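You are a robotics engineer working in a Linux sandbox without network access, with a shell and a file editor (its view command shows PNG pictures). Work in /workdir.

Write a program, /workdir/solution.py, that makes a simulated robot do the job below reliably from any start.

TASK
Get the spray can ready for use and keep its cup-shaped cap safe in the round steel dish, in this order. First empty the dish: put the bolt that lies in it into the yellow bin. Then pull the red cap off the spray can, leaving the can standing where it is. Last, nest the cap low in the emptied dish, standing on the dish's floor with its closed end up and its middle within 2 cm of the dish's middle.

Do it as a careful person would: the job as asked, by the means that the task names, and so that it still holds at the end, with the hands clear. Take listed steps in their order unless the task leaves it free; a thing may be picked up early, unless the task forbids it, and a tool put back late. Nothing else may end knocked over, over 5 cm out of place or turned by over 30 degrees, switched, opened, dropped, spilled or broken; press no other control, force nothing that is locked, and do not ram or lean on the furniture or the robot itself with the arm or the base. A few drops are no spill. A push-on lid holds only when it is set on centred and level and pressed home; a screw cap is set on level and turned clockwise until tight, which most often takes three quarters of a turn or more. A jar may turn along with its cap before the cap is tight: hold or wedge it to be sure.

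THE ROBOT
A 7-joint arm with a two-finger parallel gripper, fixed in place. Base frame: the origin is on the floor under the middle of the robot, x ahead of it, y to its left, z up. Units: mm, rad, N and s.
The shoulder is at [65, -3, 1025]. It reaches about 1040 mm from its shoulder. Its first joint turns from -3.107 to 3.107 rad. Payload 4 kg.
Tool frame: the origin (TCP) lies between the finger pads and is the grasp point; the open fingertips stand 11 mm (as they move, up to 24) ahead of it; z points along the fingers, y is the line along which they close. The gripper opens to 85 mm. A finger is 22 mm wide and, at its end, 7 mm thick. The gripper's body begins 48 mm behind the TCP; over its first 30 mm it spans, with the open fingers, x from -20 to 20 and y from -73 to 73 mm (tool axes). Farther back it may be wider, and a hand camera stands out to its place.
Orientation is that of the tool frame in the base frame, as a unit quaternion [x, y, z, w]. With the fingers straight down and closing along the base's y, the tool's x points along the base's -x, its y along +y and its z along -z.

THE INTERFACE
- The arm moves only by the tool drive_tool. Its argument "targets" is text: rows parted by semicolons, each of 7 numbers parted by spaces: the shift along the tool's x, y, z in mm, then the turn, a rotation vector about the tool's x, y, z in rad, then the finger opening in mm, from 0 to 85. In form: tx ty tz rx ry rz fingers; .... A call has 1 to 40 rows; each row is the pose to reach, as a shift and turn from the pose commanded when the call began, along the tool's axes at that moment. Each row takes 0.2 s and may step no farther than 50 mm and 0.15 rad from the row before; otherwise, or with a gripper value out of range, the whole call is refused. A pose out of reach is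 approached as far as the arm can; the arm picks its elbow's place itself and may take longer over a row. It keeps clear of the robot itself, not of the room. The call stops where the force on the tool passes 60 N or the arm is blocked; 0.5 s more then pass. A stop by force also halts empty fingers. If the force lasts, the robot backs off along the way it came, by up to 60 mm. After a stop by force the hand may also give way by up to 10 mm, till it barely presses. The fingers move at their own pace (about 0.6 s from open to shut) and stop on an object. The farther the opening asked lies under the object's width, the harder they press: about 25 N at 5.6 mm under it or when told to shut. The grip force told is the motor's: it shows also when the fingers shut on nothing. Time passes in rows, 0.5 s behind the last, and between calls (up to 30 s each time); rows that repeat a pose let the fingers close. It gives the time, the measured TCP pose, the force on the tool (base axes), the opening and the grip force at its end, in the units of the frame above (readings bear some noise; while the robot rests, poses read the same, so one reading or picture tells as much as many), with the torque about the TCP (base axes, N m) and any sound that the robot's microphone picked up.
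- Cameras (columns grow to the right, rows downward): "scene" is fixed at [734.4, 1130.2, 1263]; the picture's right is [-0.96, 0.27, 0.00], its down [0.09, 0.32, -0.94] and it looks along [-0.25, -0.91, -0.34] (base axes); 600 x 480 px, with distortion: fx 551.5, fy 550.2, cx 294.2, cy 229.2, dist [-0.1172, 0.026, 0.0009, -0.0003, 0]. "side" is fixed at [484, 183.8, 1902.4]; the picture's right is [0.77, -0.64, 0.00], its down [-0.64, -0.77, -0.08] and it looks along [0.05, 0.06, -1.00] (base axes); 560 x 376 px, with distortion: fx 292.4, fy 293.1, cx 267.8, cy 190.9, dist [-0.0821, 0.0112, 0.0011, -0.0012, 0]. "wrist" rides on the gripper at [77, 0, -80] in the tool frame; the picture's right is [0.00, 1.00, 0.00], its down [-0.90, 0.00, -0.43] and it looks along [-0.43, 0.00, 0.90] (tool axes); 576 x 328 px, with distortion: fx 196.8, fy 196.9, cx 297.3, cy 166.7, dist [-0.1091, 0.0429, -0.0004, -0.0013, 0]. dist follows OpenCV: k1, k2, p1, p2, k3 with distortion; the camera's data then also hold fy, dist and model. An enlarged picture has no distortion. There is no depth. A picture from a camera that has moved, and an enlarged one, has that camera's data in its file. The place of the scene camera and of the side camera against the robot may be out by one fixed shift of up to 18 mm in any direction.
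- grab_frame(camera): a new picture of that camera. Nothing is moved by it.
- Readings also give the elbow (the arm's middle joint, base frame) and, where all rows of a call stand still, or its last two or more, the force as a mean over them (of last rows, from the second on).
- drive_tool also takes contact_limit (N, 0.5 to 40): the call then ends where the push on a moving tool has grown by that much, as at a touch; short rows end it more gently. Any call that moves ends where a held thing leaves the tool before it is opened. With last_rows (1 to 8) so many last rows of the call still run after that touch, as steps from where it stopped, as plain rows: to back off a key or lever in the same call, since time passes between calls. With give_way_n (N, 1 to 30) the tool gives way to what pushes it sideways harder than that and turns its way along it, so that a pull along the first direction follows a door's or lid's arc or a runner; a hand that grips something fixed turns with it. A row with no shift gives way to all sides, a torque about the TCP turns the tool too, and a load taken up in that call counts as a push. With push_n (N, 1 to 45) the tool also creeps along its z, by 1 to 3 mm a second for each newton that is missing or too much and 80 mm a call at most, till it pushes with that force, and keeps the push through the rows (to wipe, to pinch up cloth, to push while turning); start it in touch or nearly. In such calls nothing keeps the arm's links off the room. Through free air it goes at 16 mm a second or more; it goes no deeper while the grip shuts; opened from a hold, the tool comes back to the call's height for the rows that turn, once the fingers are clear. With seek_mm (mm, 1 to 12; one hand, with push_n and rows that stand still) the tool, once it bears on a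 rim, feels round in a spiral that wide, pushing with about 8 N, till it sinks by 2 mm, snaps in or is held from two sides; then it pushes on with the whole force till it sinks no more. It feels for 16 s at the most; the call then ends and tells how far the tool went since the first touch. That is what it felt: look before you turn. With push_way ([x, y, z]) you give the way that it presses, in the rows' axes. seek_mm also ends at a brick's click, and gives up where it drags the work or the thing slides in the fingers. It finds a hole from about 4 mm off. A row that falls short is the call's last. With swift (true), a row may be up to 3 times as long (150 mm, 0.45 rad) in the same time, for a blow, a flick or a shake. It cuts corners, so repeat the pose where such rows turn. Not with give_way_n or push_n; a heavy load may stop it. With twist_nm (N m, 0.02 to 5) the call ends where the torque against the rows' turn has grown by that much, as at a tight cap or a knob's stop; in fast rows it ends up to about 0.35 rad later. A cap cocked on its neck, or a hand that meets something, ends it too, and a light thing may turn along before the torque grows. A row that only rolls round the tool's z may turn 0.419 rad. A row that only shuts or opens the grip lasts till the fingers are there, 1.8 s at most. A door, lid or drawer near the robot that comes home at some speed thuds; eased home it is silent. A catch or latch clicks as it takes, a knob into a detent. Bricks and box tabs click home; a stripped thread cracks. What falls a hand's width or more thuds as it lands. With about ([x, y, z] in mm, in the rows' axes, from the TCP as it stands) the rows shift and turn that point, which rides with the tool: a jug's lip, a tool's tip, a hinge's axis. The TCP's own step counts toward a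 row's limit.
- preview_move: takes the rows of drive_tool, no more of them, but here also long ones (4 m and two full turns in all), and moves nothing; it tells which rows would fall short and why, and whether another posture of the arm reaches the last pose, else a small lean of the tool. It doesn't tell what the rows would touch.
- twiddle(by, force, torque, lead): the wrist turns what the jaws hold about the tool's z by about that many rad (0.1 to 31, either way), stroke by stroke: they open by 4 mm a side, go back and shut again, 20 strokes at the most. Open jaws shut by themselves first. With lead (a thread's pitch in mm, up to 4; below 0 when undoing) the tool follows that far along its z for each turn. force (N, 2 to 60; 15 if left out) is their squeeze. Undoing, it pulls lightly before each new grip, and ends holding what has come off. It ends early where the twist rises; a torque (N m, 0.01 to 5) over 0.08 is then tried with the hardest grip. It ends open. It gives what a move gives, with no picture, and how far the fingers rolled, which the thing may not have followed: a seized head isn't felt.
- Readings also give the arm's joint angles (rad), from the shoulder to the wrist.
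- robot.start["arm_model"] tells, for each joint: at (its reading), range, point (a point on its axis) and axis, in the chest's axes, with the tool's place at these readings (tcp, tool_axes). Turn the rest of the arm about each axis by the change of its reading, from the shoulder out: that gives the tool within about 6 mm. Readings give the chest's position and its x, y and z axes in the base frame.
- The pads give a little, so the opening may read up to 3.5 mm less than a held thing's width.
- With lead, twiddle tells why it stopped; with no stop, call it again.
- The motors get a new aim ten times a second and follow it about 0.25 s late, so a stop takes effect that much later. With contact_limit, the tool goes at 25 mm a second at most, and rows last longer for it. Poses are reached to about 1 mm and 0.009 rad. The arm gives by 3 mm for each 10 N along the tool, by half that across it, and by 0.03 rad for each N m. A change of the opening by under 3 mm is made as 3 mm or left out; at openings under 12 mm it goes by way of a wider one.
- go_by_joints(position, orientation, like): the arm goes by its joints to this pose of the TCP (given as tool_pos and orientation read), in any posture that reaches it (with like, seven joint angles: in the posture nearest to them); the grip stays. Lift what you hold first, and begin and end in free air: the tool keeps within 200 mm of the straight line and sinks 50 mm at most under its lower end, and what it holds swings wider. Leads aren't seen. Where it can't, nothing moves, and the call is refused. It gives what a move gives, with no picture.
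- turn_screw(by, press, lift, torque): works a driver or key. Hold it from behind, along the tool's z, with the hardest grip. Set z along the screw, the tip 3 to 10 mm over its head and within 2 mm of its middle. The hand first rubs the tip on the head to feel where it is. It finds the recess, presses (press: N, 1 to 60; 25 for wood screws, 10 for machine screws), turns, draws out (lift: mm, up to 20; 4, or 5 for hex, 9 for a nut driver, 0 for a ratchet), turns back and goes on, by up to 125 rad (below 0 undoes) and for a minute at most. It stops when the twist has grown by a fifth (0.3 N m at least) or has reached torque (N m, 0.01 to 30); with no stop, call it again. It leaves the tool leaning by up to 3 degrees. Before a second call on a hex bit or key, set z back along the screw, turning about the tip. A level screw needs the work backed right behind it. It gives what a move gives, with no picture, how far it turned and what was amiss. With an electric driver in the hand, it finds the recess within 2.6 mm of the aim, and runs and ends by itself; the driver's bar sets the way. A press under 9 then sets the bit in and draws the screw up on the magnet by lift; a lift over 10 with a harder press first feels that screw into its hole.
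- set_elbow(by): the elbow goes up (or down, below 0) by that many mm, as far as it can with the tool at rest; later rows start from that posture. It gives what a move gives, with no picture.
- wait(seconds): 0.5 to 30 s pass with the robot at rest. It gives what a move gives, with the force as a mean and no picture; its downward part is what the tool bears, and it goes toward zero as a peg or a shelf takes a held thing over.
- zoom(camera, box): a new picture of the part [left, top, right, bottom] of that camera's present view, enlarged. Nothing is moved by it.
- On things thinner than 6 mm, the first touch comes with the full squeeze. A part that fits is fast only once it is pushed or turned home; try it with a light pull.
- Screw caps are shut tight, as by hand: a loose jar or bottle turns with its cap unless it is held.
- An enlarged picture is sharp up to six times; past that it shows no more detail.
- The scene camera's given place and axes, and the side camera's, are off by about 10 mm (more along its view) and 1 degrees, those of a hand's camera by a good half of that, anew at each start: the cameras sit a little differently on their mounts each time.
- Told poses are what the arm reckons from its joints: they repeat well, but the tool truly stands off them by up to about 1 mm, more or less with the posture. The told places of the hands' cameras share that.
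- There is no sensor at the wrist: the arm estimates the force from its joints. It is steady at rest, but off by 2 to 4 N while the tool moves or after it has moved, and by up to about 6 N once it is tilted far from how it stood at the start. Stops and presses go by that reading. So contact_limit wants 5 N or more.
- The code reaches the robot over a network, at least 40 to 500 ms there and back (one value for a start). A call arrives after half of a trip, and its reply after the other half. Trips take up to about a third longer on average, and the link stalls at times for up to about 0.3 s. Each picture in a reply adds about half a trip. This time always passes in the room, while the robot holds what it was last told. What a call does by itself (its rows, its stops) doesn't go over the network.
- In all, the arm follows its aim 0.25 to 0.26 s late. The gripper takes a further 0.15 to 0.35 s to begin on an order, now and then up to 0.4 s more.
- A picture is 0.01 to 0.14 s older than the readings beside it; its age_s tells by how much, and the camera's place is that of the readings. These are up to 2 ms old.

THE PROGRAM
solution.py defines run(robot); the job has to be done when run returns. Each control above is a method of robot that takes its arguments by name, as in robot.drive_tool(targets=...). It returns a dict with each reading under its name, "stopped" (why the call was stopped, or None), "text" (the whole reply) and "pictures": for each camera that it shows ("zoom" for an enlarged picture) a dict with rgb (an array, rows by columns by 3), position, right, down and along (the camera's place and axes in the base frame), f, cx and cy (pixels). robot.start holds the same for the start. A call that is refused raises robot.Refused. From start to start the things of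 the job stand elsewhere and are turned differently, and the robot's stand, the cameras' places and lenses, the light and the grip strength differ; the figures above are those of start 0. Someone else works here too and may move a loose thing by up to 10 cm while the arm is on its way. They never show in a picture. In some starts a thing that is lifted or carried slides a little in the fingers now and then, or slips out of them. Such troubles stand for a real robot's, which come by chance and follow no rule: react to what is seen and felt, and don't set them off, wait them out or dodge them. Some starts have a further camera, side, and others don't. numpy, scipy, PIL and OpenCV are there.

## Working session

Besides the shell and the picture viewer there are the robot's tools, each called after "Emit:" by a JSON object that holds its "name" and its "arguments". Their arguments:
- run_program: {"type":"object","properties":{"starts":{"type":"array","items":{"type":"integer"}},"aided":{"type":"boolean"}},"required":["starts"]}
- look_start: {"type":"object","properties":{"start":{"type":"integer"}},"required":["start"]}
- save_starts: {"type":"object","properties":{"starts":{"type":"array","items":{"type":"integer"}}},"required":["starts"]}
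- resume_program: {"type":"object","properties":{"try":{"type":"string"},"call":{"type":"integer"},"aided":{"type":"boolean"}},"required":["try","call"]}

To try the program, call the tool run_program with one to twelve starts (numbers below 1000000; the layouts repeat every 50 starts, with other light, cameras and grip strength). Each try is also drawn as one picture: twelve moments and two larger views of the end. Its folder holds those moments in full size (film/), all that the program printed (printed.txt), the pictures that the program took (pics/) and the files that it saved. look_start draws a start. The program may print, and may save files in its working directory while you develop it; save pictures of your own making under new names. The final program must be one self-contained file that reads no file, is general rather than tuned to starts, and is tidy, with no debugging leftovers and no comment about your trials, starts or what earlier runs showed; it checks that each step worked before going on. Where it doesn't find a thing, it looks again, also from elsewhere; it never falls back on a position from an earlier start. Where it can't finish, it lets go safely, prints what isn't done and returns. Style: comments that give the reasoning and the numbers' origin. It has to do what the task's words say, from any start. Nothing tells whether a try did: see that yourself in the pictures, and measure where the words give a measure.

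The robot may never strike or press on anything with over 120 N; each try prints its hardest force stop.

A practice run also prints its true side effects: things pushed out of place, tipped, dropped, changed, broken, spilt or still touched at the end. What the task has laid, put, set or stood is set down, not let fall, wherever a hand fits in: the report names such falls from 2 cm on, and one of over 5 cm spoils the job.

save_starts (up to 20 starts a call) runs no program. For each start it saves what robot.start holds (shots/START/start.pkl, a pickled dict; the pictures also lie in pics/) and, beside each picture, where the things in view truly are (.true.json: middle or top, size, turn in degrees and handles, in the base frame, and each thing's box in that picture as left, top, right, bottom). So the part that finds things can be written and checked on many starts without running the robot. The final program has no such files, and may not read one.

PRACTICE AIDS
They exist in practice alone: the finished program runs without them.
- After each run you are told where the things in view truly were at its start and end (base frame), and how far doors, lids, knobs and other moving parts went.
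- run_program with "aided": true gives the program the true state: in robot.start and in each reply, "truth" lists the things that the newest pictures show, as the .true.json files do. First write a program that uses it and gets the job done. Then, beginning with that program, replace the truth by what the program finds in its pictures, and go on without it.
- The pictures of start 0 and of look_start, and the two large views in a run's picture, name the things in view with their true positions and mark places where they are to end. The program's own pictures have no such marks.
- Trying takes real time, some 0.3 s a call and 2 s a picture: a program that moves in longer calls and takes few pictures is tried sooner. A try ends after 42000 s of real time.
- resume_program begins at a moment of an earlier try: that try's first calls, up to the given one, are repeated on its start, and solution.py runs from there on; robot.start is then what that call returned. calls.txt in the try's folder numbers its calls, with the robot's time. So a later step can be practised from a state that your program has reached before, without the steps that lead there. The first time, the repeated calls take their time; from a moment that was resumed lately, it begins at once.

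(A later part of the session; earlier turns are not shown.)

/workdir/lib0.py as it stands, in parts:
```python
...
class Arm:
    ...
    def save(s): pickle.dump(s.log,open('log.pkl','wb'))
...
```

Emit:
{"name": "run_program", "arguments": {"starts": [40,41,42,43,44,45,46,47,48,49]}}

```text
start 40: the program ran to its end; ended at 174 s after 91 calls; force stops 0; side effects: none; picture: runs/074_start40/film.png
truly, at the start (base frame, mm): bolt middle [585.0, 150.0, 803.0], turned -90.0 degrees; parts bin middle [580.0, -195.0, 842.0], turned -176.0 degrees; penetrating oil can middle [588.0, 397.0, 861.0], turned 114.0 degrees; lid middle [588.0, 397.0, 933.0], turned 114.0 degrees; parts dish top [585.0, 150.0, 794.0], turned -90.0 degrees
truly, at the end (base frame, mm): bolt middle [578.0, -216.0, 793.0], turned -86.0 degrees; parts bin middle [580.0, -195.0, 843.0], turned -176.0 degrees; penetrating oil can middle [588.0, 399.0, 861.0], turned 114.0 degrees; lid middle [592.0, 149.0, 817.0], turned 130.0 degrees; parts dish top [585.0, 150.0, 794.0], turned -90.0 degrees; steel parts dish middle [585.0, 150.0, 801.0], turned -90.0 degrees
Done: the bolt lies in the bin, the can stands open, and the cap is nested in the dish.

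start 41: the program ran to its end; ended at 131 s after 81 calls; force stops 0; side effects: none; picture: runs/074_start41/film.png
truly, at the start (base frame, mm): bolt middle [535.0, 150.0, 803.0], turned -90.0 degrees; parts bin middle [485.0, -266.0, 842.0], turned -152.0 degrees; penetrating oil can middle [462.0, 391.0, 861.0], turned 110.0 degrees; lid middle [462.0, 391.0, 933.0], turned 110.0 degrees; parts dish top [535.0, 150.0, 794.0], turned -90.0 degrees; steel parts dish middle [535.0, 150.0, 801.0], turned -90.0 degrees
truly, at the end (base frame, mm): bolt middle [488.0, -278.0, 793.0], turned -64.0 degrees; parts bin middle [485.0, -266.0, 843.0], turned -152.0 degrees; penetrating oil can middle [462.0, 391.0, 861.0], turned 108.0 degrees; lid middle [537.0, 149.0, 817.0], turned 124.0 degrees; parts dish top [535.0, 150.0, 794.0], turned -90.0 degrees; steel parts dish middle [535.0, 150.0, 801.0], turned -90.0 degrees
Done: the bolt lies in the bin, the can stands open, and the cap is nested in the dish.

start 42: the program ran to its end; ended at 134 s after 80 calls; force stops 0; side effects: none; picture: runs/074_start42/film.png
truly, at the start (base frame, mm): bolt middle [485.0, 200.0, 803.0], turned -90.0 degrees; parts bin middle [478.0, -141.0, 842.0], turned -38.0 degrees; penetrating oil can middle [522.0, 582.0, 861.0], turned -49.0 degrees; lid middle [522.0, 582.0, 933.0], turned -49.0 degrees; parts dish top [485.0, 200.0, 794.0], turned -90.0 degrees
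truly, at the end (base frame, mm): bolt middle [466.0, -156.0, 793.0], turned -128.0 degrees; parts bin middle [478.0, -141.0, 843.0], turned -38.0 degrees; penetrating oil can middle [521.0, 584.0, 861.0], turned -52.0 degrees; lid middle [483.0, 193.0, 817.0], turned 16.0 degrees; parts dish top [485.0, 200.0, 794.0], turned -90.0 degrees; steel parts dish middle [485.0, 200.0, 801.0], turned -90.0 degrees
Done: the bolt lies in the bin, the can stands open, and the cap is nested in the dish.

start 43: the program ran to its end; ended at 142 s after 78 calls; force stops 0; side effects: none; picture: runs/074_start43/film.png
truly, at the start (base frame, mm): bolt middle [535.0, 250.0, 803.0], turned -90.0 degrees; parts bin middle [487.0, -137.0, 842.0], turned 6.0 degrees; penetrating oil can middle [607.0, 404.0, 861.0], turned -58.0 degrees; lid middle [607.0, 404.0, 933.0], turned -58.0 degrees; parts dish top [535.0, 250.0, 794.0], turned -90.0 degrees; steel parts dish middle [535.0, 250.0, 801.0], turned -90.0 degrees
truly, at the end (base frame, mm): bolt middle [490.0, -161.0, 793.0], turned -85.0 degrees; parts bin middle [487.0, -142.0, 843.0], turned 5.0 degrees; penetrating oil can middle [608.0, 402.0, 861.0], turned -58.0 degrees; lid middle [540.0, 250.0, 817.0], turned -58.0 degrees; parts dish top [535.0, 250.0, 794.0], turned -90.0 degrees; steel parts dish middle [535.0, 250.0, 801.0], turned -90.0 degrees
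Done: the bolt lies in the bin, the can stands open, and the cap is nested in the dish.

start 44: the program ran to its end; ended at 147 s after 77 calls; force stops 0; side effects: none; picture: runs/074_start44/film.png
truly, at the start (base frame, mm): bolt middle [585.0, 150.0, 803.0], turned -90.0 degrees; parts bin middle [513.0, -253.0, 842.0], turned 178.0 degrees; penetrating oil can middle [518.0, 501.0, 861.0], turned -172.0 degrees; lid middle [518.0, 501.0, 933.0], turned -172.0 degrees; parts dish top [585.0, 150.0, 794.0], turned -90.0 degrees; steel parts dish middle [585.0, 150.0, 801.0], turned -90.0 degrees
truly, at the end (base frame, mm): bolt middle [509.0, -270.0, 793.0], turned -93.0 degrees; parts bin middle [513.0, -253.0, 843.0], turned 178.0 degrees; penetrating oil can middle [518.0, 501.0, 861.0], turned -172.0 degrees; lid middle [592.0, 153.0, 817.0], turned -169.0 degrees; parts dish top [585.0, 150.0, 794.0], turned -90.0 degrees; steel parts dish middle [585.0, 150.0, 801.0], turned -90.0 degrees
Done: the bolt lies in the bin, the can stands open, and the cap is nested in the dish.

start 45: the program ran to its end; ended at 249 s after 123 calls; force stops 0; side effects: none; picture: runs/074_start45/film.png
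truly, at the start (base frame, mm): bolt middle [585.0, 250.0, 803.0], turned -90.0 degrees; parts bin middle [609.0, -47.0, 842.0], turned 178.0 degrees; penetrating oil can middle [521.0, 474.0, 861.0], turned 167.0 degrees; lid middle [521.0, 474.0, 933.0], turned 167.0 degrees; parts dish top [585.0, 250.0, 794.0], turned -90.0 degrees
truly, at the end (base frame, mm): bolt middle [606.0, -64.0, 793.0], turned -94.0 degrees; parts bin middle [609.0, -47.0, 843.0], turned 178.0 degrees; penetrating oil can middle [522.0, 474.0, 861.0], turned 168.0 degrees; lid middle [585.0, 247.0, 817.0], turned -79.0 degrees; parts dish top [585.0, 250.0, 794.0], turned -90.0 degrees; steel parts dish middle [585.0, 250.0, 801.0], turned -90.0 degrees
Done: the bolt lies in the bin, the can stands open, and the cap is nested in the dish.

start 46: the program ran to its end; ended at 122 s after 79 calls; force stops 0; side effects: none; picture: runs/074_start46/film.png
truly, at the start (base frame, mm): bolt middle [585.0, 250.0, 803.0], turned -90.0 degrees; parts bin middle [552.0, -210.0, 842.0], turned -55.0 degrees; penetrating oil can middle [526.0, 536.0, 861.0], turned -81.0 degrees; lid middle [526.0, 536.0, 933.0], turned -81.0 degrees; parts dish top [585.0, 250.0, 794.0], turned -90.0 degrees
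truly, at the end (base frame, mm): bolt middle [538.0, -224.0, 793.0], turned -146.0 degrees; parts bin middle [552.0, -210.0, 843.0], turned -55.0 degrees; penetrating oil can middle [526.0, 537.0, 861.0], turned -82.0 degrees; lid middle [591.0, 254.0, 817.0], turned -80.0 degrees; parts dish top [585.0, 250.0, 794.0], turned -90.0 degrees; steel parts dish middle [585.0, 250.0, 801.0], turned -90.0 degrees
Done: the bolt lies in the bin, the can stands open, and the cap is nested in the dish.

start 47: the program ran to its end; ended at 144 s after 79 calls; force stops 0; side effects: none; picture: runs/074_start47/film.png
truly, at the start (base frame, mm): bolt middle [535.0, 200.0, 803.0], turned -90.0 degrees; parts bin middle [538.0, -266.0, 842.0], turned 13.0 degrees; penetrating oil can middle [580.0, 619.0, 861.0], turned 39.0 degrees; lid middle [580.0, 619.0, 933.0], turned 39.0 degrees; parts dish top [535.0, 200.0, 794.0], turned -90.0 degrees; steel parts dish middle [535.0, 200.0, 801.0], turned -90.0 degrees
truly, at the end (base frame, mm): bolt middle [539.0, -286.0, 793.0], turned -79.0 degrees; parts bin middle [538.0, -266.0, 843.0], turned 13.0 degrees; penetrating oil can middle [583.0, 619.0, 861.0], turned 36.0 degrees; lid middle [539.0, 204.0, 817.0], turned 58.0 degrees; parts dish top [535.0, 200.0, 794.0], turned -90.0 degrees; steel parts dish middle [535.0, 200.0, 801.0], turned -90.0 degrees
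Done: the bolt lies in the bin, the can stands open, and the cap is nested in the dish.

start 48: the program ran to its end; ended at 132 s after 76 calls; force stops 0; side effects: none; picture: runs/074_start48/film.png
truly, at the start (base frame, mm): bolt middle [485.0, 200.0, 803.0], turned -90.0 degrees; parts bin middle [513.0, -44.0, 842.0], turned 170.0 degrees; penetrating oil can middle [458.0, 479.0, 861.0], turned 143.0 degrees; lid middle [458.0, 479.0, 933.0], turned 143.0 degrees; parts dish top [485.0, 200.0, 794.0], turned -90.0 degrees; steel parts dish middle [485.0, 200.0, 801.0], turned -90.0 degrees
truly, at the end (base frame, mm): bolt middle [510.0, -64.0, 793.0], turned -101.0 degrees; parts bin middle [513.0, -44.0, 843.0], turned 170.0 degrees; penetrating oil can middle [458.0, 479.0, 861.0], turned 142.0 degrees; lid middle [494.0, 201.0, 817.0], turned 81.0 degrees; parts dish top [485.0, 200.0, 794.0], turned -90.0 degrees; steel parts dish middle [485.0, 200.0, 801.0], turned -90.0 degrees
Done: the bolt lies in the bin, the can stands open, and the cap is nested in the dish.

start 49: the program ran to its end; ended at 127 s after 77 calls; force stops 0; side effects: none; picture: runs/074_start49/film.png
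truly, at the start (base frame, mm): bolt middle [535.0, 200.0, 803.0], turned -90.0 degrees; parts bin middle [508.0, -93.0, 842.0], turned 69.0 degrees; penetrating oil can middle [583.0, 634.0, 861.0], turned 26.0 degrees; lid middle [583.0, 634.0, 933.0], turned 26.0 degrees; parts dish top [535.0, 200.0, 794.0], turned -90.0 degrees; steel parts dish middle [535.0, 200.0, 801.0], turned -90.0 degrees
truly, at the end (base frame, mm): bolt middle [489.0, -77.0, 791.0], turned 168.0 degrees; parts bin middle [508.0, -93.0, 843.0], turned 69.0 degrees; penetrating oil can middle [582.0, 636.0, 861.0], turned 26.0 degrees; lid middle [541.0, 206.0, 817.0], turned 44.0 degrees; parts dish top [535.0, 200.0, 794.0], turned -90.0 degrees; steel parts dish middle [535.0, 200.0, 801.0], turned -90.0 degrees
Done: the bolt lies in the bin, the can stands open, and the cap is nested in the dish.
```

```bash
cd /workdir; diff solution.py sol_074.py && echo same; ls runs | grep 074; for d in runs/074_start*; do echo "== $d"; grep -i -c "" $d/calls.txt; grep -i -E "left the tool|thud|slip" $d/calls.txt | cut -c1-260; cat $d/printed.txt | head -20; done
```

```text
same
074_start40
074_start41
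074_start42
074_start43
074_start44
074_start45
074_start46
074_start47
074_start48
074_start49
== runs/074_start40
91
Done: the bolt lies in the bin, the can stands open, and the cap is nested in the dish.
== runs/074_start41
81
Done: the bolt lies in the bin, the can stands open, and the cap is nested in the dish.
== runs/074_start42
80
Done: the bolt lies in the bin, the can stands open, and the cap is nested in the dish.
== runs/074_start43
78
Done: the bolt lies in the bin, the can stands open, and the cap is nested in the dish.
== runs/074_start44
77
Done: the bolt lies in the bin, the can stands open, and the cap is nested in the dish.
== runs/074_start45
123
Done: the bolt lies in the bin, the can stands open, and the cap is nested in the dish.
== runs/074_start46
79
Done: the bolt lies in the bin, the can stands open, and the cap is nested in the dish.
== runs/074_start47
79
Done: the bolt lies in the bin, the can stands open, and the cap is nested in the dish.
== runs/074_start48
76
Done: the bolt lies in the bin, the can stands open, and the cap is nested in the dish.
== runs/074_start49
77
Done: the bolt lies in the bin, the can stands open, and the cap is nested in the dish.
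```

```bash
cd /workdir; ls runs/074_start45 runs/074_start45/film; wc -l solution.py
```

```text
runs/074_start45:
calls.txt
film
film.png
pics
printed.txt
solution.py

runs/074_start45/film:
00_0s.png
01_21s.png
02_38s.png
03_49s.png
04_71s.png
05_92s.png
06_111s.png
07_144s.png
08_169s.png
09_188s.png
10_224s.png
11_249s.png
1286 solution.py
```

```bash
cd /workdir; cut -c1-220 runs/074_start45/calls.txt
```

```text
1 9.9 s go_by_joints
2 11.0 s drive_tool
3 11.3 s zoom
4 12.4 s zoom
5 15.9 s go_by_joints
6 17.0 s drive_tool
7 17.4 s zoom
8 20.0 s go_by_joints
9 21.1 s drive_tool
10 21.4 s zoom
11 22.7 s zoom
12 27.9 s go_by_joints
13 29.1 s drive_tool
14 30.4 s drive_tool
15 30.7 s zoom
16 33.0 s drive_tool
17 38.2 s drive_tool
18 41.0 s drive_tool
19 42.0 s drive_tool
20 44.2 s drive_tool
21 45.5 s drive_tool
22 48.4 s drive_tool
23 49.5 s drive_tool
24 49.9 s zoom
25 51.1 s drive_tool
26 55.1 s drive_tool
27 57.6 s drive_tool
28 58.7 s drive_tool
29 60.8 s drive_tool
30 63.2 s drive_tool
31 64.7 s drive_tool
32 71.2 s go_by_joints
33 72.8 s drive_tool
34 73.1 s zoom
35 74.3 s zoom
36 79.3 s go_by_joints
37 80.3 s drive_tool
38 80.7 s zoom
39 82.1 s drive_tool
40 82.5 s zoom
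41 86.2 s drive_tool
42 86.6 s zoom
43 88.1 s drive_tool
44 89.5 s drive_tool
45 91.8 s drive_tool
46 93.2 s drive_tool
47 95.3 s drive_tool
48 97.2 s drive_tool
49 99.0 s drive_tool
50 100.9 s drive_tool
51 101.2 s zoom
52 102.9 s drive_tool
53 105.2 s drive_tool
54 106.9 s drive_tool
55 108.3 s drive_tool
56 111.5 s drive_tool
57 112.9 s drive_tool
58 115.2 s drive_tool
59 123.1 s go_by_joints
60 124.7 s drive_tool
61 125.0 s zoom
62 127.4 s go_by_joints
63 128.4 s drive_tool
64 128.8 s zoom
65 130.8 s go_by_joints
66 131.8 s drive_tool
67 132.2 s zoom
68 134.9 s go_by_joints
69 136.7 s drive_tool
70 137.0 s zoom
71 143.7 s go_by_joints
72 144.8 s drive_tool
73 146.0 s drive_tool
74 151.7 s drive_tool
75 154.9 s drive_tool
76 157.0 s drive_tool
77 160.7 s drive_tool
78 162.3 s drive_tool
79 165.0 s drive_tool
80 166.0 s drive_tool
81 168.1 s drive_tool
82 169.3 s drive_tool
83 171.0 s drive_tool
84 176.7 s go_by_joints
85 178.3 s drive_tool
86 178.7 s zoom
87 181.0 s go_by_joints
88 182.1 s drive_tool
89 182.4 s zoom
90 184.4 s go_by_joints
91 185.4 s drive_tool
92 185.8 s zoom
93 187.7 s go_by_joints
94 188.8 s drive_tool
95 189.2 s zoom
96 196.3 s go_by_joints
97 197.6 s drive_tool
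98 198.0 s zoom
99 203.4 s go_by_joints
100 204.5 s drive_tool
101 205.7 s drive_tool
102 210.6 s drive_tool
103 213.8 s drive_tool
104 215.9 s drive_tool
105 219.3 s drive_tool
106 221.0 s drive_tool
107 223.7 s drive_tool
108 224.7 s drive_tool
109 227.0 s drive_tool
110 228.3 s drive_tool
111 230.1 s drive_tool
112 235.8 s go_by_joints
113 237.4 s drive_tool
114 237.7 s zoom
115 240.1 s go_by_joints
116 241.1 s drive_tool
117 241.5 s zoom
118 243.5 s go_by_joints
119 244.5 s drive_tool
120 244.9 s zoom
121 246.8 s go_by_joints
122 247.9 s drive_tool
123 248.3 s zoom
```

View /workdir/runs/074_start45/film.png

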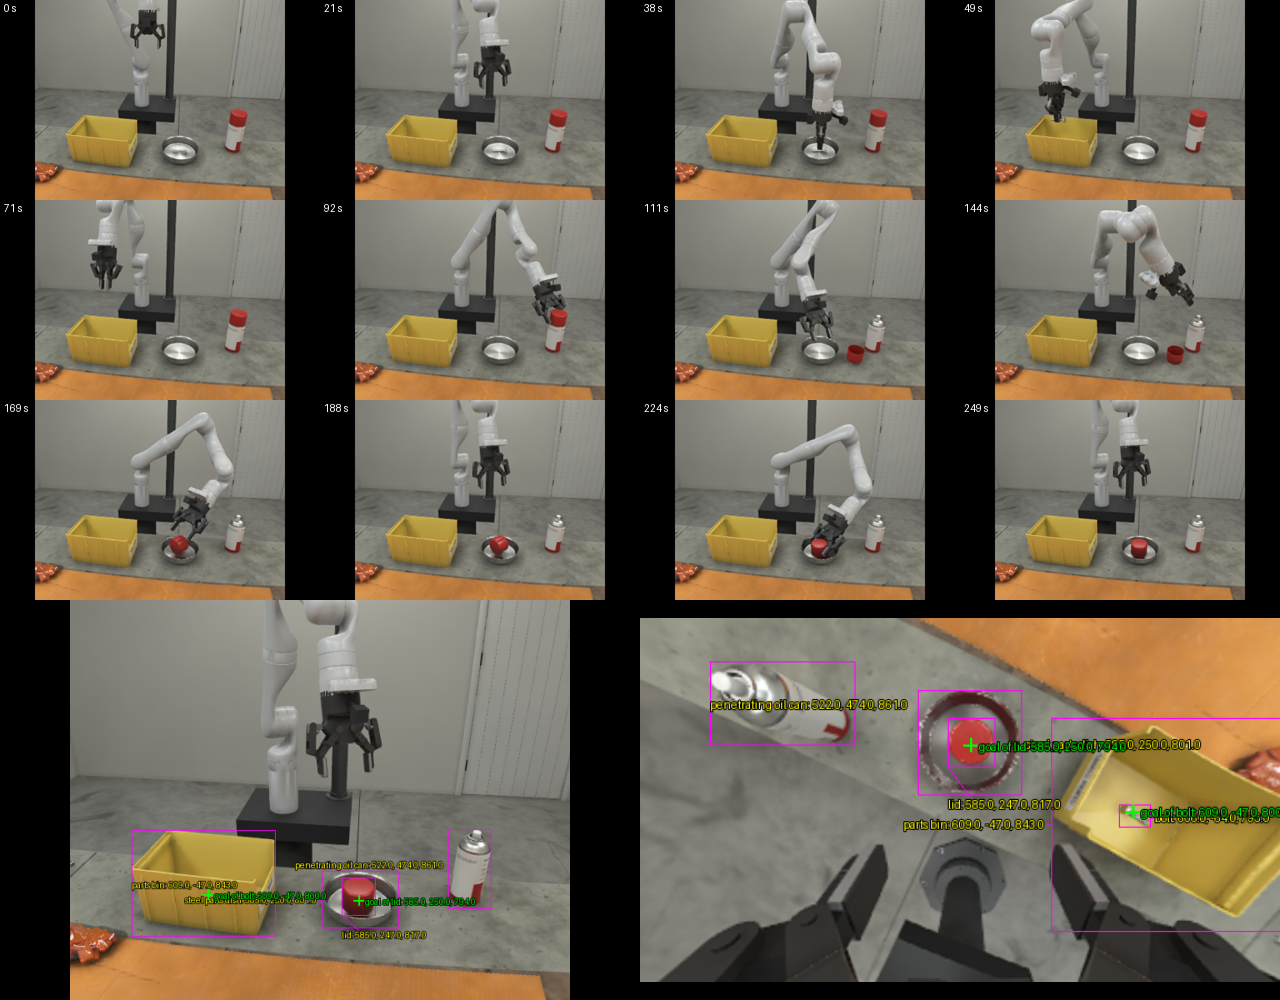

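View /workdir/runs/074_start40/film.png

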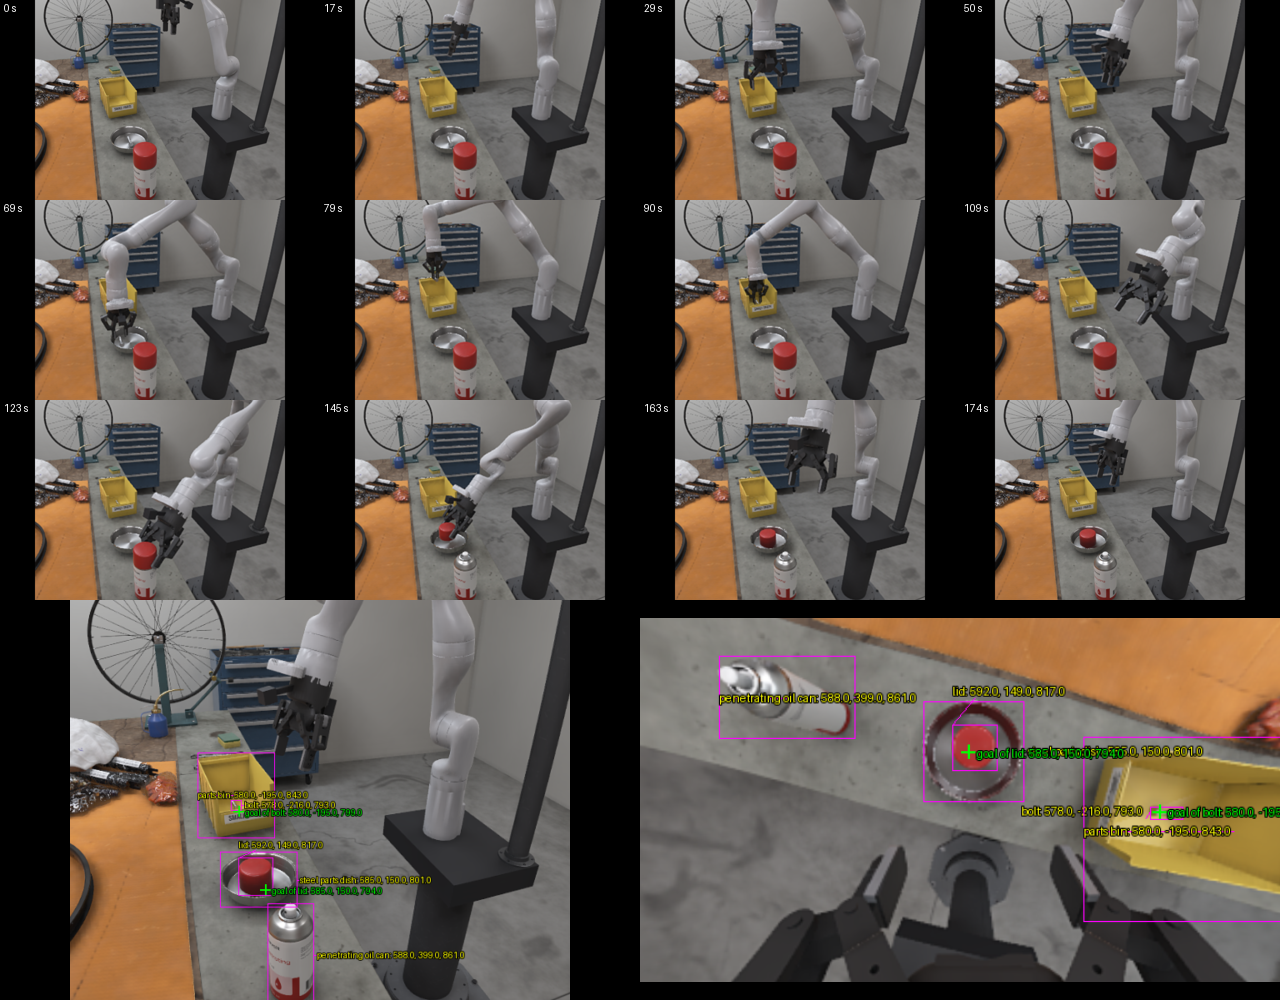

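```bash
cd /workdir; for s in 40 41 42 43 44 46 47 48 49; do echo "== $s"; awk '{printf "%s ", substr($4,1,1)}' runs/074_start$s/calls.txt; echo; ls runs/074_start$s/pics | grep -c png; done; ls runs/074_start40/pics | head -40; python3 - <<'E'
from PIL import Image
ims=[Image.open(f'/workdir/runs/074_start{s}/film.png') for s in range(40,50)]
W=Image.new('RGB',(5*384,2*300+2*220))
for i,im in enumerate(ims):
    a=im.crop((70,600,570,1000)).resize((384,300))
    b=im.crop((640,618,1280,982)).resize((384,220))
    W.paste(a,((i%5)*384,(i//5)*520)); W.paste(b,((i%5)*384,(i//5)*520+300))
W.save('/workdir/ends_074.png')
E
```

```text
== 40
g d z z g d z g d z z g d d z d d d d d d g d z z g d d z d d d d d d d d z d d d d d d d g d z z g d z d z d z d d d d d d d d d z d d d d d z d d d d d d d g d z g d z g d z g d z 
24
== 41
g d z z g d z g d z z g d d z d d d d d d d d z d d d d d d d g d z z g d z d z d z d d d d d d d d d d d d d z d d d d d z d d d d d d d g d z g d z g d z g d z 
21
== 42
g d z z g d z g d z z g d d z d d d d d d d d z d d d d d d d g d z z g d z d z d z d d d d d d d d d d d z d d d d d z d d d d d d d d g d z g d z g d z g d z 
21
== 43
g d z z g d z g d z z g d d z d d d d d d d d z d d d d d d d g d z z g d z d z d z d d d d d d d d d d z d d d d d z d d d d d d d g d z g d z g d z g d z 
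21
== 44
g d z z g d z g d z z g d d z d d d d d d d d z d d d d d d d g d z z g d z d z d z d d d d d d d d d z d d d d d z d d d d d d d g d z g d z g d z g d z 
21
== 46
g d z z g d z g d z z g d d z d d d d d d d d z d d d d d d d g d z z g d z d z d z d d d d d d d d d d d z d d d d d z d d d d d d d g d z g d z g d z g d z 
21
== 47
g d z z g d z g d z z g d d z d d d d d d d d z d d d d d d d g d z z g d z d z d z d d d d d d d d d d d z d d d d d z d d d d d d d g d z g d z g d z g d z 
21
== 48
g d z z g d z g d z z g d d z d d d d d d d d z d d d d d d d g d z z g d z d z d z d d d d d d d d z d d d d d z d d d d d d d g d z g d z g d z g d z 
21
== 49
g d z z g d z g d z z g d d z d d d d d d d d z d d d d d g d z z g d z d z d z d d d d d d d d d d d z d d d d d z d d d d d d d g d z g d z g d z g d z 
21
000_scene.json
000_scene.png
000_side.json
000_side.png
000_wrist.json
000_wrist.png
004_zoom.json
004_zoom.png
005_zoom.json
005_zoom.png
009_zoom.json
009_zoom.png
013_zoom.json
013_zoom.png
014_zoom.json
014_zoom.png
019_zoom.json
019_zoom.png
031_zoom.json
031_zoom.png
032_zoom.json
032_zoom.png
037_zoom.json
037_zoom.png
049_zoom.json
049_zoom.png
062_zoom.json
062_zoom.png
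063_zoom.json
063_zoom.png
067_zoom.json
067_zoom.png
069_zoom.json
069_zoom.png
072_zoom.json
072_zoom.png
084_zoom.json
084_zoom.png
091_zoom.json
091_zoom.png
```

View /workdir/ends_074.png

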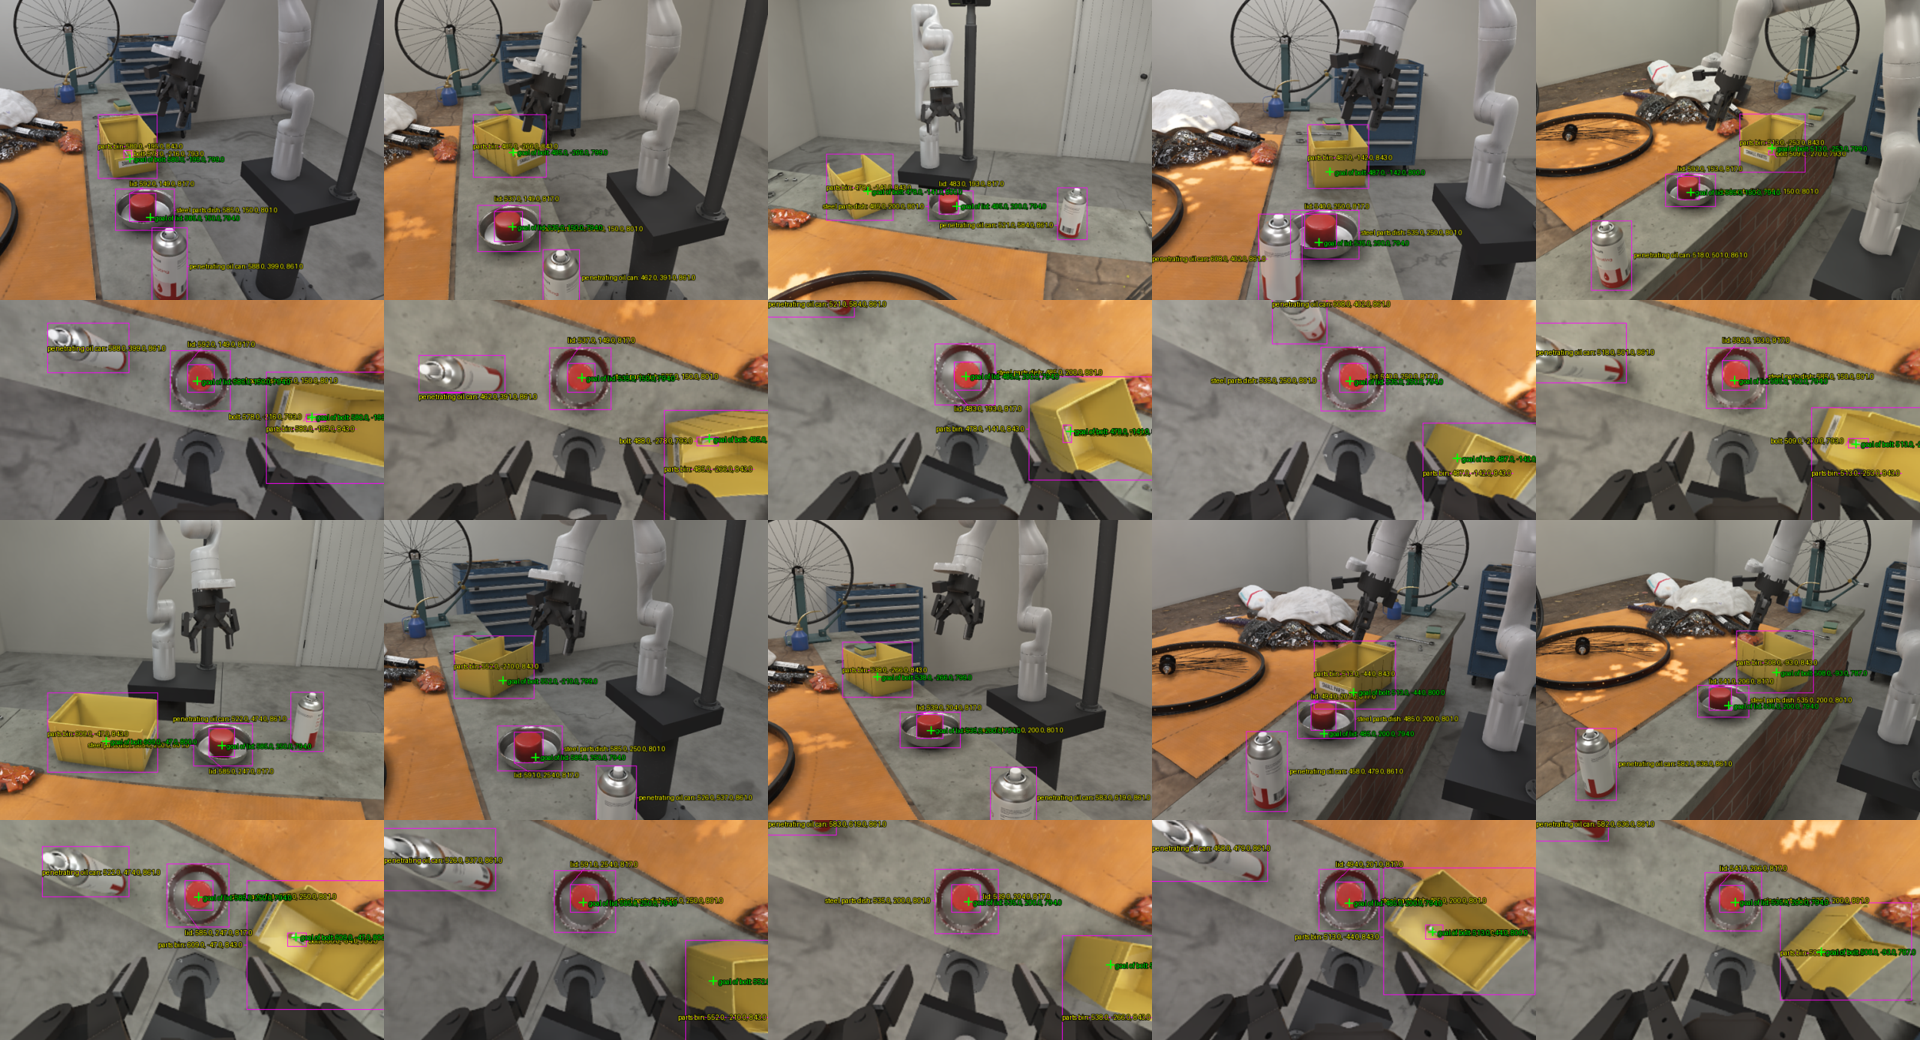

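```bash
cd /workdir; sed -n 14,34p runs/074_start49/calls.txt; echo; sed -n 14,34p runs/074_start48/calls.txt; echo; sed -n 14,34p runs/074_start40/calls.txt; grep -n "def " solution.py | sed -n 1,200p; ls runs/074_start49/pics runs/074_start49/film
```

```text
14 27.7 s drive_tool
15 27.9 s zoom
16 29.8 s drive_tool
17 34.8 s drive_tool
18 37.3 s drive_tool
19 38.2 s drive_tool
20 40.2 s drive_tool
21 41.3 s drive_tool
22 44.0 s drive_tool
23 46.3 s drive_tool
24 46.5 s zoom
25 47.4 s drive_tool
26 51.2 s drive_tool
27 52.5 s drive_tool
28 53.8 s drive_tool
29 55.9 s drive_tool
30 58.0 s go_by_joints
31 59.4 s drive_tool
32 59.5 s zoom
33 60.4 s zoom
34 64.4 s go_by_joints

14 28.3 s drive_tool
15 28.5 s zoom
16 30.6 s drive_tool
17 35.7 s drive_tool
18 38.2 s drive_tool
19 39.2 s drive_tool
20 41.3 s drive_tool
21 42.5 s drive_tool
22 45.0 s drive_tool
23 46.0 s drive_tool
24 46.2 s zoom
25 47.3 s drive_tool
26 51.1 s drive_tool
27 53.5 s drive_tool
28 54.5 s drive_tool
29 56.4 s drive_tool
30 58.1 s drive_tool
31 59.5 s drive_tool
32 64.9 s go_by_joints
33 66.3 s drive_tool
34 66.5 s zoom

14 31.3 s drive_tool
15 31.6 s zoom
16 33.7 s drive_tool
17 38.9 s drive_tool
18 40.9 s drive_tool
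19 42.4 s drive_tool
20 43.4 s drive_tool
21 45.4 s drive_tool
22 50.4 s go_by_joints
23 52.0 s drive_tool
24 52.3 s zoom
25 53.4 s zoom
26 58.8 s go_by_joints
27 59.8 s drive_tool
28 61.0 s drive_tool
29 61.3 s zoom
30 63.4 s drive_tool
31 68.5 s drive_tool
32 71.1 s drive_tool
33 72.1 s drive_tool
34 74.1 s drive_tool
53:def turn(vector):
57:def rotvec(matrix):
61:def heading(azimuth):
65:def at(place, z):
69:def apart(a, b):
74:def wrap(angle):
78:def bearing(place):
83:def hand(azimuth, tilt=0.0):
90:def leant(p, R, angle):
95:def between(a, b, share):
100:def strides(a, b, step=STEP):
105:def posture(p, R):
119:def ease(p, R):
125:def in_reach(p, R):
133:def fingertip(opening):
138:def finger_depth(R, opening):
143:def hand_balls(p, R, opening):
155:def room_beside(aside, top, centres, radii):
166:    def __init__(self, robot):
174:    def _read(self, reply):
182:    def listen(self, reply):
185:    def follow(self, poses, grip=None, **options):
203:    def move(self, p=None, R=None, grip=None, step=STEP, hold=0, via=(), **options):
229:    def go(self, p, R=None, **options):
237:    def swing(self, p, R, halvings=3):
252:    def fingers(self, opening):
257:    def gripping(self):
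261:    def take(self, width):
268:    def touch_down(self, expected, back=UP):
290:    def __init__(self, picture, p, R, opening, mount, cast):
297:    def pixels(self, points):
301:    def points(self, pixels, z):
306:    def mm_per_pixel(self, point):
309:    def mask(self, corners):
314:    def hand_mask(self):
323:def sample(image, pixels):
327:def circle(radius, z=0.0, count=48):
340:def find_mount(view):
347:    def contrast(image, shifts, rotation, width):
348:        def pixels(q):
357:    def blurred(width):
374:def find_cast(view):
380:def colours(view):
387:def yellow_blobs(view):
392:def red_blobs(view):
401:def hull_distance(pixels, corners):
409:def blobs(view, mask, least):
427:def fit_outline(view, hull, outline, shape, guesses):
429:    def corners(x):
440:def bin_frame(inset, z):
452:def find_bin(view):
462:def bin_is_at(view, known):
471:def find_capped_can(view, near, span):
483:def find_fallen_cap(view, near, span, floor_at):
501:def is_hollow(view, middle, axis):
518:def flat_grid(middle, half, step):
524:def flatten(view, image, grid, z):
530:def edge_field(view, grid, z, hidden):
547:def peak(grid, score, near, span):
553:def find_rings(view, near, span, rings, step):
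573:def find_dish(view, near, span, least):
579:def find_bare_can(view, near, span):
590:def wall_masks(view, dish, box, can):
593:    def walls(rim, foot, mouth, floor):
603:def find_bolt(view, near, span, floor, walls, least):
613:    def zone(layer, x, y, length, width):
637:def find_leaning_bolt(view, dish, walls):
656:    def __init__(self, robot):
669:    def look(self, point=None, radius=0.0):
684:    def stand_over(self, place, distance, azimuth=None, slant=0.0):
692:    def places_to_search(self, first, ends, spacing):
698:    def survey(self):
721:    def locate_bin(self):
731:    def locate_dish(self):
742:    def locate_can(self):
756:    def over_bin(self, points):
763:    def floor_at(self, place):
769:    def clearance(self, p, R, opening, load=0.0):
777:    def dish_clearance(self, p, R, opening):
788:    def merit(self, p, R, opening):
799:    def way_merit(start, goal):
806:    def rise(self):
815:    def hover(self, p, R):
822:    def carry(self, p, R, load, lowest):
826:        def free_height(q, Q):
843:    def set_in_dish(self, R, height, load):
858:    def let_go(self):
873:    def empty_dish(self):
897:    def sight_bolt(self, place, radius, span, least, view=None):
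904:    def search_bolt(self, around):
932:    def search_rim(self):
940:    def bolt_grasp(self, bolt):
946:        def plan(skew, spare, tilt, roll, edge):
963:    def pick_bolt(self, bolt):
990:    def clear_of_dish(self, p):
999:    def bin_pose(self, z):
1001:        def plan(azimuth, lean):
1010:    def lay_bolt_in_bin(self, hang):
1034:    def cap_hand(self):
1036:        def plan(swing, tilt):
1045:    def sight_cap(self, span):
1052:    def approach_cap(self):
1068:    def cap_is_loose(self):
1073:    def pry(self, R, way, grip):
1088:        def pose(u):
1092:        def measured():
1096:        def shift(change, rows, hold):
1102:        def correction():
1129:    def lift_cap(self, R):
1147:    def uncap(self):
1160:    def dish_hand(self, start, R, height):
1162:        def plan(angle):
1168:    def nest_cap(self):
1183:    def search_cap(self, around):
1201:    def cap_grasps(self, cap):
1218:    def fetch_cap(self, cap):
1242:    def keep_cap(self):
1269:def run(robot):
runs/074_start49/film:
00_0s.png
01_15s.png
02_26s.png
03_35s.png
04_46s.png
05_58s.png
06_71s.png
07_83s.png
08_94s.png
09_100s.png
10_115s.png
11_127s.png

runs/074_start49/pics:
000_scene.json
000_scene.png
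000_side.json
000_side.png
000_wrist.json
000_wrist.png
004_zoom.json
004_zoom.png
005_zoom.json
005_zoom.png
009_zoom.json
009_zoom.png
012_zoom.json
012_zoom.png
013_zoom.json
013_zoom.png
019_zoom.json
019_zoom.png
031_zoom.json
031_zoom.png
041_zoom.json
041_zoom.png
042_zoom.json
042_zoom.png
046_zoom.json
046_zoom.png
048_zoom.json
048_zoom.png
051_zoom.json
051_zoom.png
065_zoom.json
065_zoom.png
073_zoom.json
073_zoom.png
086_zoom.json
086_zoom.png
090_zoom.json
090_zoom.png
093_zoom.json
093_zoom.png
096_zoom.json
096_zoom.png
```

View /workdir/runs/074_start49/film.png

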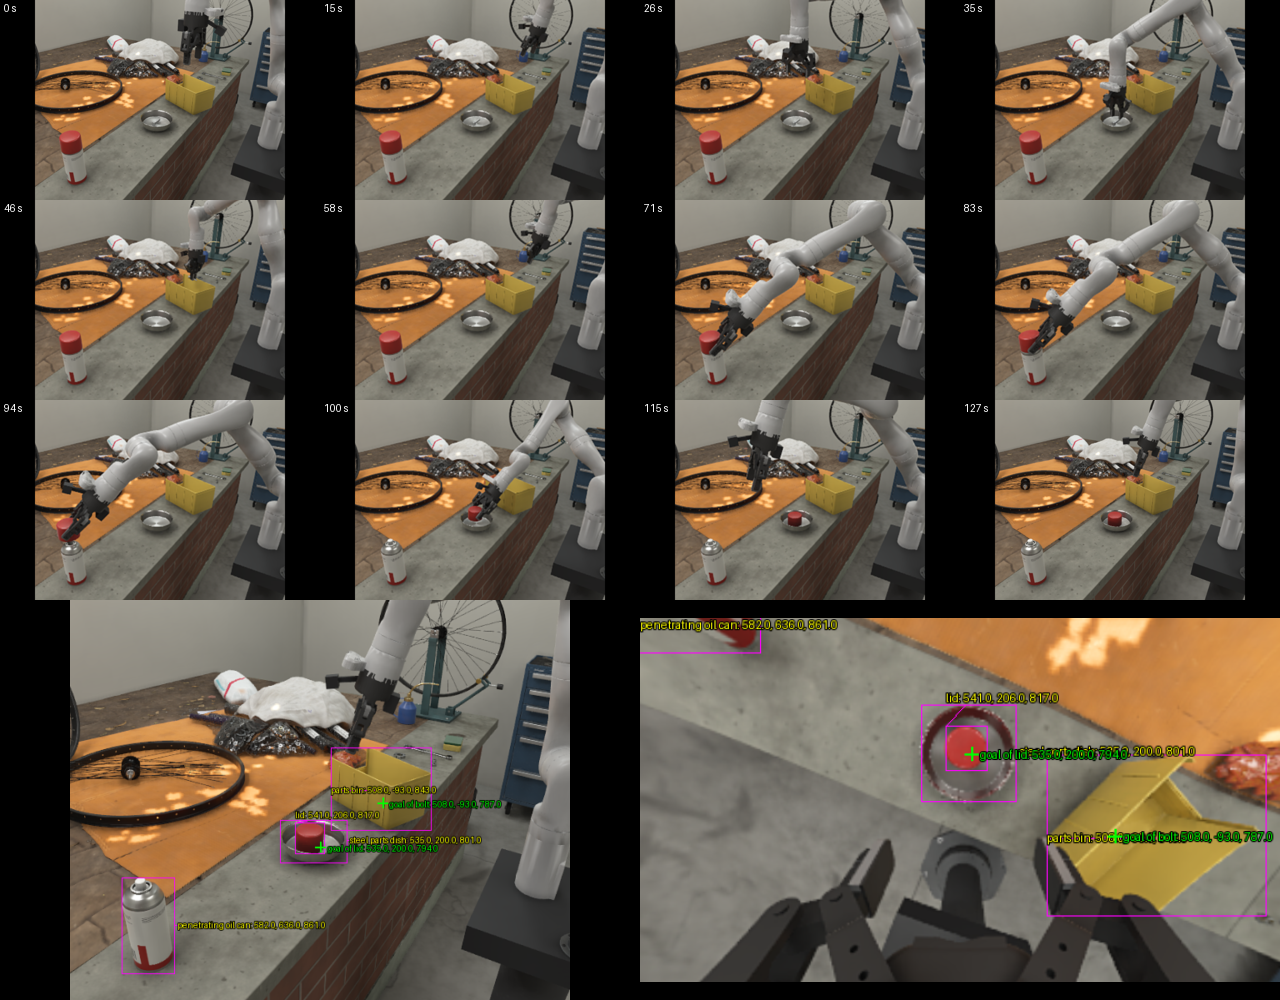

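```bash
cd /workdir; sed -n 255,286p solution.py; sed -n 856,896p solution.py; sed -n 963,1032p solution.py; python3 - <<'E'
from PIL import Image
fs=['074_start49/pics/031_zoom.png','074_start49/pics/041_zoom.png','074_start49/pics/042_zoom.png','074_start40/pics/019_zoom.png','074_start40/pics/032_zoom.png','074_start40/pics/037_zoom.png']
W=Image.new('RGB',(3*520,2*420))
for i,f in enumerate(fs):
    im=Image.open('/workdir/runs/'+f); im.thumbnail((515,415)); W.paste(im,((i%3)*520,(i//3)*420))
W.save('/workdir/chk_074.png')
E
```

```text
        self.follow([self.aim] * 4, opening)

    def gripping(self):
        """Whether a thing stops the fingers. Their motor shows a force also when they shut on nothing."""
        return self.opening > 5 and (self.reply["grasp_force"] > 2 or self.opening > self.grip + 3)

    def take(self, width):
        """Grip a thing of about that width. Asking for 10 mm less presses fully, and should
        the thing slip, the fingers have little way left in which to fling it."""
        self.fingers(max(width - 10, 0))
        self.holding = self.gripping() and self.opening < width + 12
        return self.holding

    def touch_down(self, expected, back=UP):
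        """Sink toward a place, from the way back, till something is felt; return how far over it that was.

        The last 30 mm go in short rows, to end gently. The force reads up to 4 N off in motion,
        so a touch counts from 6 N, and one well above the place is tried twice.
        """
        for _ in range(2):
            if self.aim[0][2] < expected[2] + 35 or not self.move(expected + 30 * back, contact_limit=10):
                self.move(expected - 16 * back, step=5, contact_limit=6)
            if self.p[2] < expected[2] + 6:
                break
        return self.p[2] - expected[2]

# ---------------------------------------------------------------- seeing

Lying = namedtuple("Lying", "place azimuth")     # a long thing's middle and the way its axis points
Fallen = namedtuple("Fallen", "place axis")      # the loose cap's middle and the way its closed end faces


        return True

    def let_go(self):
        """Set a held thing down, in the dish or else where it is, and take the open hand up out of the way."""
        arm = self.arm
        with suppress(Failed, Dropped):
            if arm.holding:
                self.set_in_dish(self.dish_hand(arm.aim, arm.aim[1], CAP_HOLD)[1], CAP_HOLD, 45)
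        with suppress(Dropped):
            if arm.holding:
                arm.touch_down(at(arm.p, LEDGE + 25))
        arm.fingers(min(arm.opening + 16, 85))
        arm.move(in_reach(at(arm.p, max(arm.p[2], HIGH)), arm.R))
        arm.fingers(85)

    # -- step 1: the bolt

    def empty_dish(self):
        """Seek the bolt and bring it to the bin, till a look shows it there."""
        self.locate_bin()
        around = self.dish
        for _ in range(15):
            bolt = self.search_bolt(around)
            if self.floor_at(bolt.place if bolt else around) == BIN_FLOOR:      # the bin's corners can hide it
                self.bolt_in_bin = True
                return
            bolt = bolt or self.search_rim()
            try:
                around = bolt.place
                if self.pick_bolt(bolt):
                    if self.arm.opening < BOLT_LENGTH / 2:
                        self.lay_bolt_in_bin(DISH_RIM - LEDGE if bolt.place[2] == DISH_RIM else 0)
                    else:               # held by its ends, the hand is too wide for the bin
                        R = self.dish_hand(self.arm.aim, self.arm.R, TIP)[1]
                        if not self.set_in_dish(R, finger_depth(R, BOLT_LENGTH), 30):
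                            raise Failed("the bolt did not get down into the dish")
                    around = self.arm.p
            except Dropped:
                around = self.arm.p
        raise Failed("the bolt could not be brought into the bin")

    def pick_bolt(self, bolt):
        """Look once more from close by, feel for the floor and grip. False if it has to be sought anew."""
        arm = self.arm
        p, R, opening, width = self.bolt_grasp(bolt)
        if self.merit(p, R, opening) < -8:      # about 10 mm of collision
            raise Failed("the bolt lies where the hand cannot take it")
        self.hover(in_reach(at(p, CAN_TOP + 15), R), R)
        seen = self.sight_bolt(bolt.place, 70, 15, BOLT_LIKELY) if bolt.place[2] < DISH_RIM else bolt
        if seen is None or abs(np.sin(seen.azimuth - bolt.azimuth)) > 0.3:
            self.unseen += 1
            if self.unseen % 2:         # moved, or hidden by a wall: if it is found anew, go by that
                return False
            seen = bolt
        p, R = p + seen.place - bolt.place, turn(UP * wrap(2 * (seen.azimuth - bolt.azimuth)) / 2) @ R
        back = R[:, 2] / R[2, 2]        # along the fingers, so that the tips keep off a wall till the last
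        arm.go(in_reach(at(p + 30 * back, CAN_TOP), R), R, grip=opening, hold=2)
        if arm.touch_down(p, back) < 6:
            arm.move(arm.p + UP * (1.5 + finger_depth(R, width) - finger_depth(R, opening)))
            if arm.take(width):
                arm.go(self.clear_of_dish(arm.aim[0] + 30 * back), step=15)
                self.misses = []
                return True
            arm.fingers(opening)
        self.misses.append(R)
        arm.move(at(p + 30 * back, max(arm.p[2], p[2] + 30)))
        return False

    def clear_of_dish(self, p):
        """A bolt beside the dish may reach under its flaring wall, and is lifted away from that where there is room."""
        distance = apart(p, self.dish)
        if DISH_RADIUS < distance < DISH_RADIUS + BOLT_LENGTH / 2:
            away = p + 20 * at(p - self.dish, 0) / distance
            if self.clearance(away, self.arm.R, self.arm.opening, BOLT_LENGTH / 2) > 3:
                return away
        return p

    def bin_pose(self, z):
        """Tool pose in the bin: the fingers close across it, and the camera has its length to itself."""
        def plan(azimuth, lean):
            p = at(self.bin.place, z) - 20 * heading(azimuth)
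            R = leant(p, hand(azimuth), lean)
            margin = min(ease(at(p, BIN_FLOOR + TIP), R), ease(at(p, BIN_RIM + 45), R), 0.05)
            return 10 * margin - 3 * lean + self.way_merit(self.arm.aim, (p, R)), p, R

        options = itertools.product((self.bin.azimuth, self.bin.azimuth + np.pi), (0, 0.04, 0.08, 0.12))
        return max(itertools.starmap(plan, options), key=lambda option: option[0])[1:]

    def lay_bolt_in_bin(self, hang):
        """Set the bolt, which hangs that far under the fingertips, down on the bin's floor.

        The hand turns on the way only as far as costs no time, and does the rest above the bin.
        """
        arm, above = self.arm, BIN_RIM + 45 + hang
        p, R = self.bin_pose(above)
        R = between(arm.aim, (p, R), strides(arm.aim, (p, arm.aim[1])) / strides(arm.aim, (p, R)))[1]
        self.carry(p, R, 30 + hang, DISH_RIM + TIP + 12 + hang)
        for _ in range(4):
            arm.go(*self.bin_pose(above))
            if bin_is_at(self.look(), self.bin):
                arm.go(*self.bin_pose(BIN_RIM + 10))
                if arm.touch_down(at(arm.aim[0], BIN_FLOOR + TIP)) < 25 + hang:        # a bolt held aslant touches first
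                    arm.move(arm.p + UP)
                    arm.fingers(arm.opening + 12)
                    arm.go(at(arm.p, above))
                    return
                arm.go(at(arm.p, above))
            self.locate_bin()
        raise Failed("the hand did not get down into the bin")

    # -- step 2: the cap off the can
```

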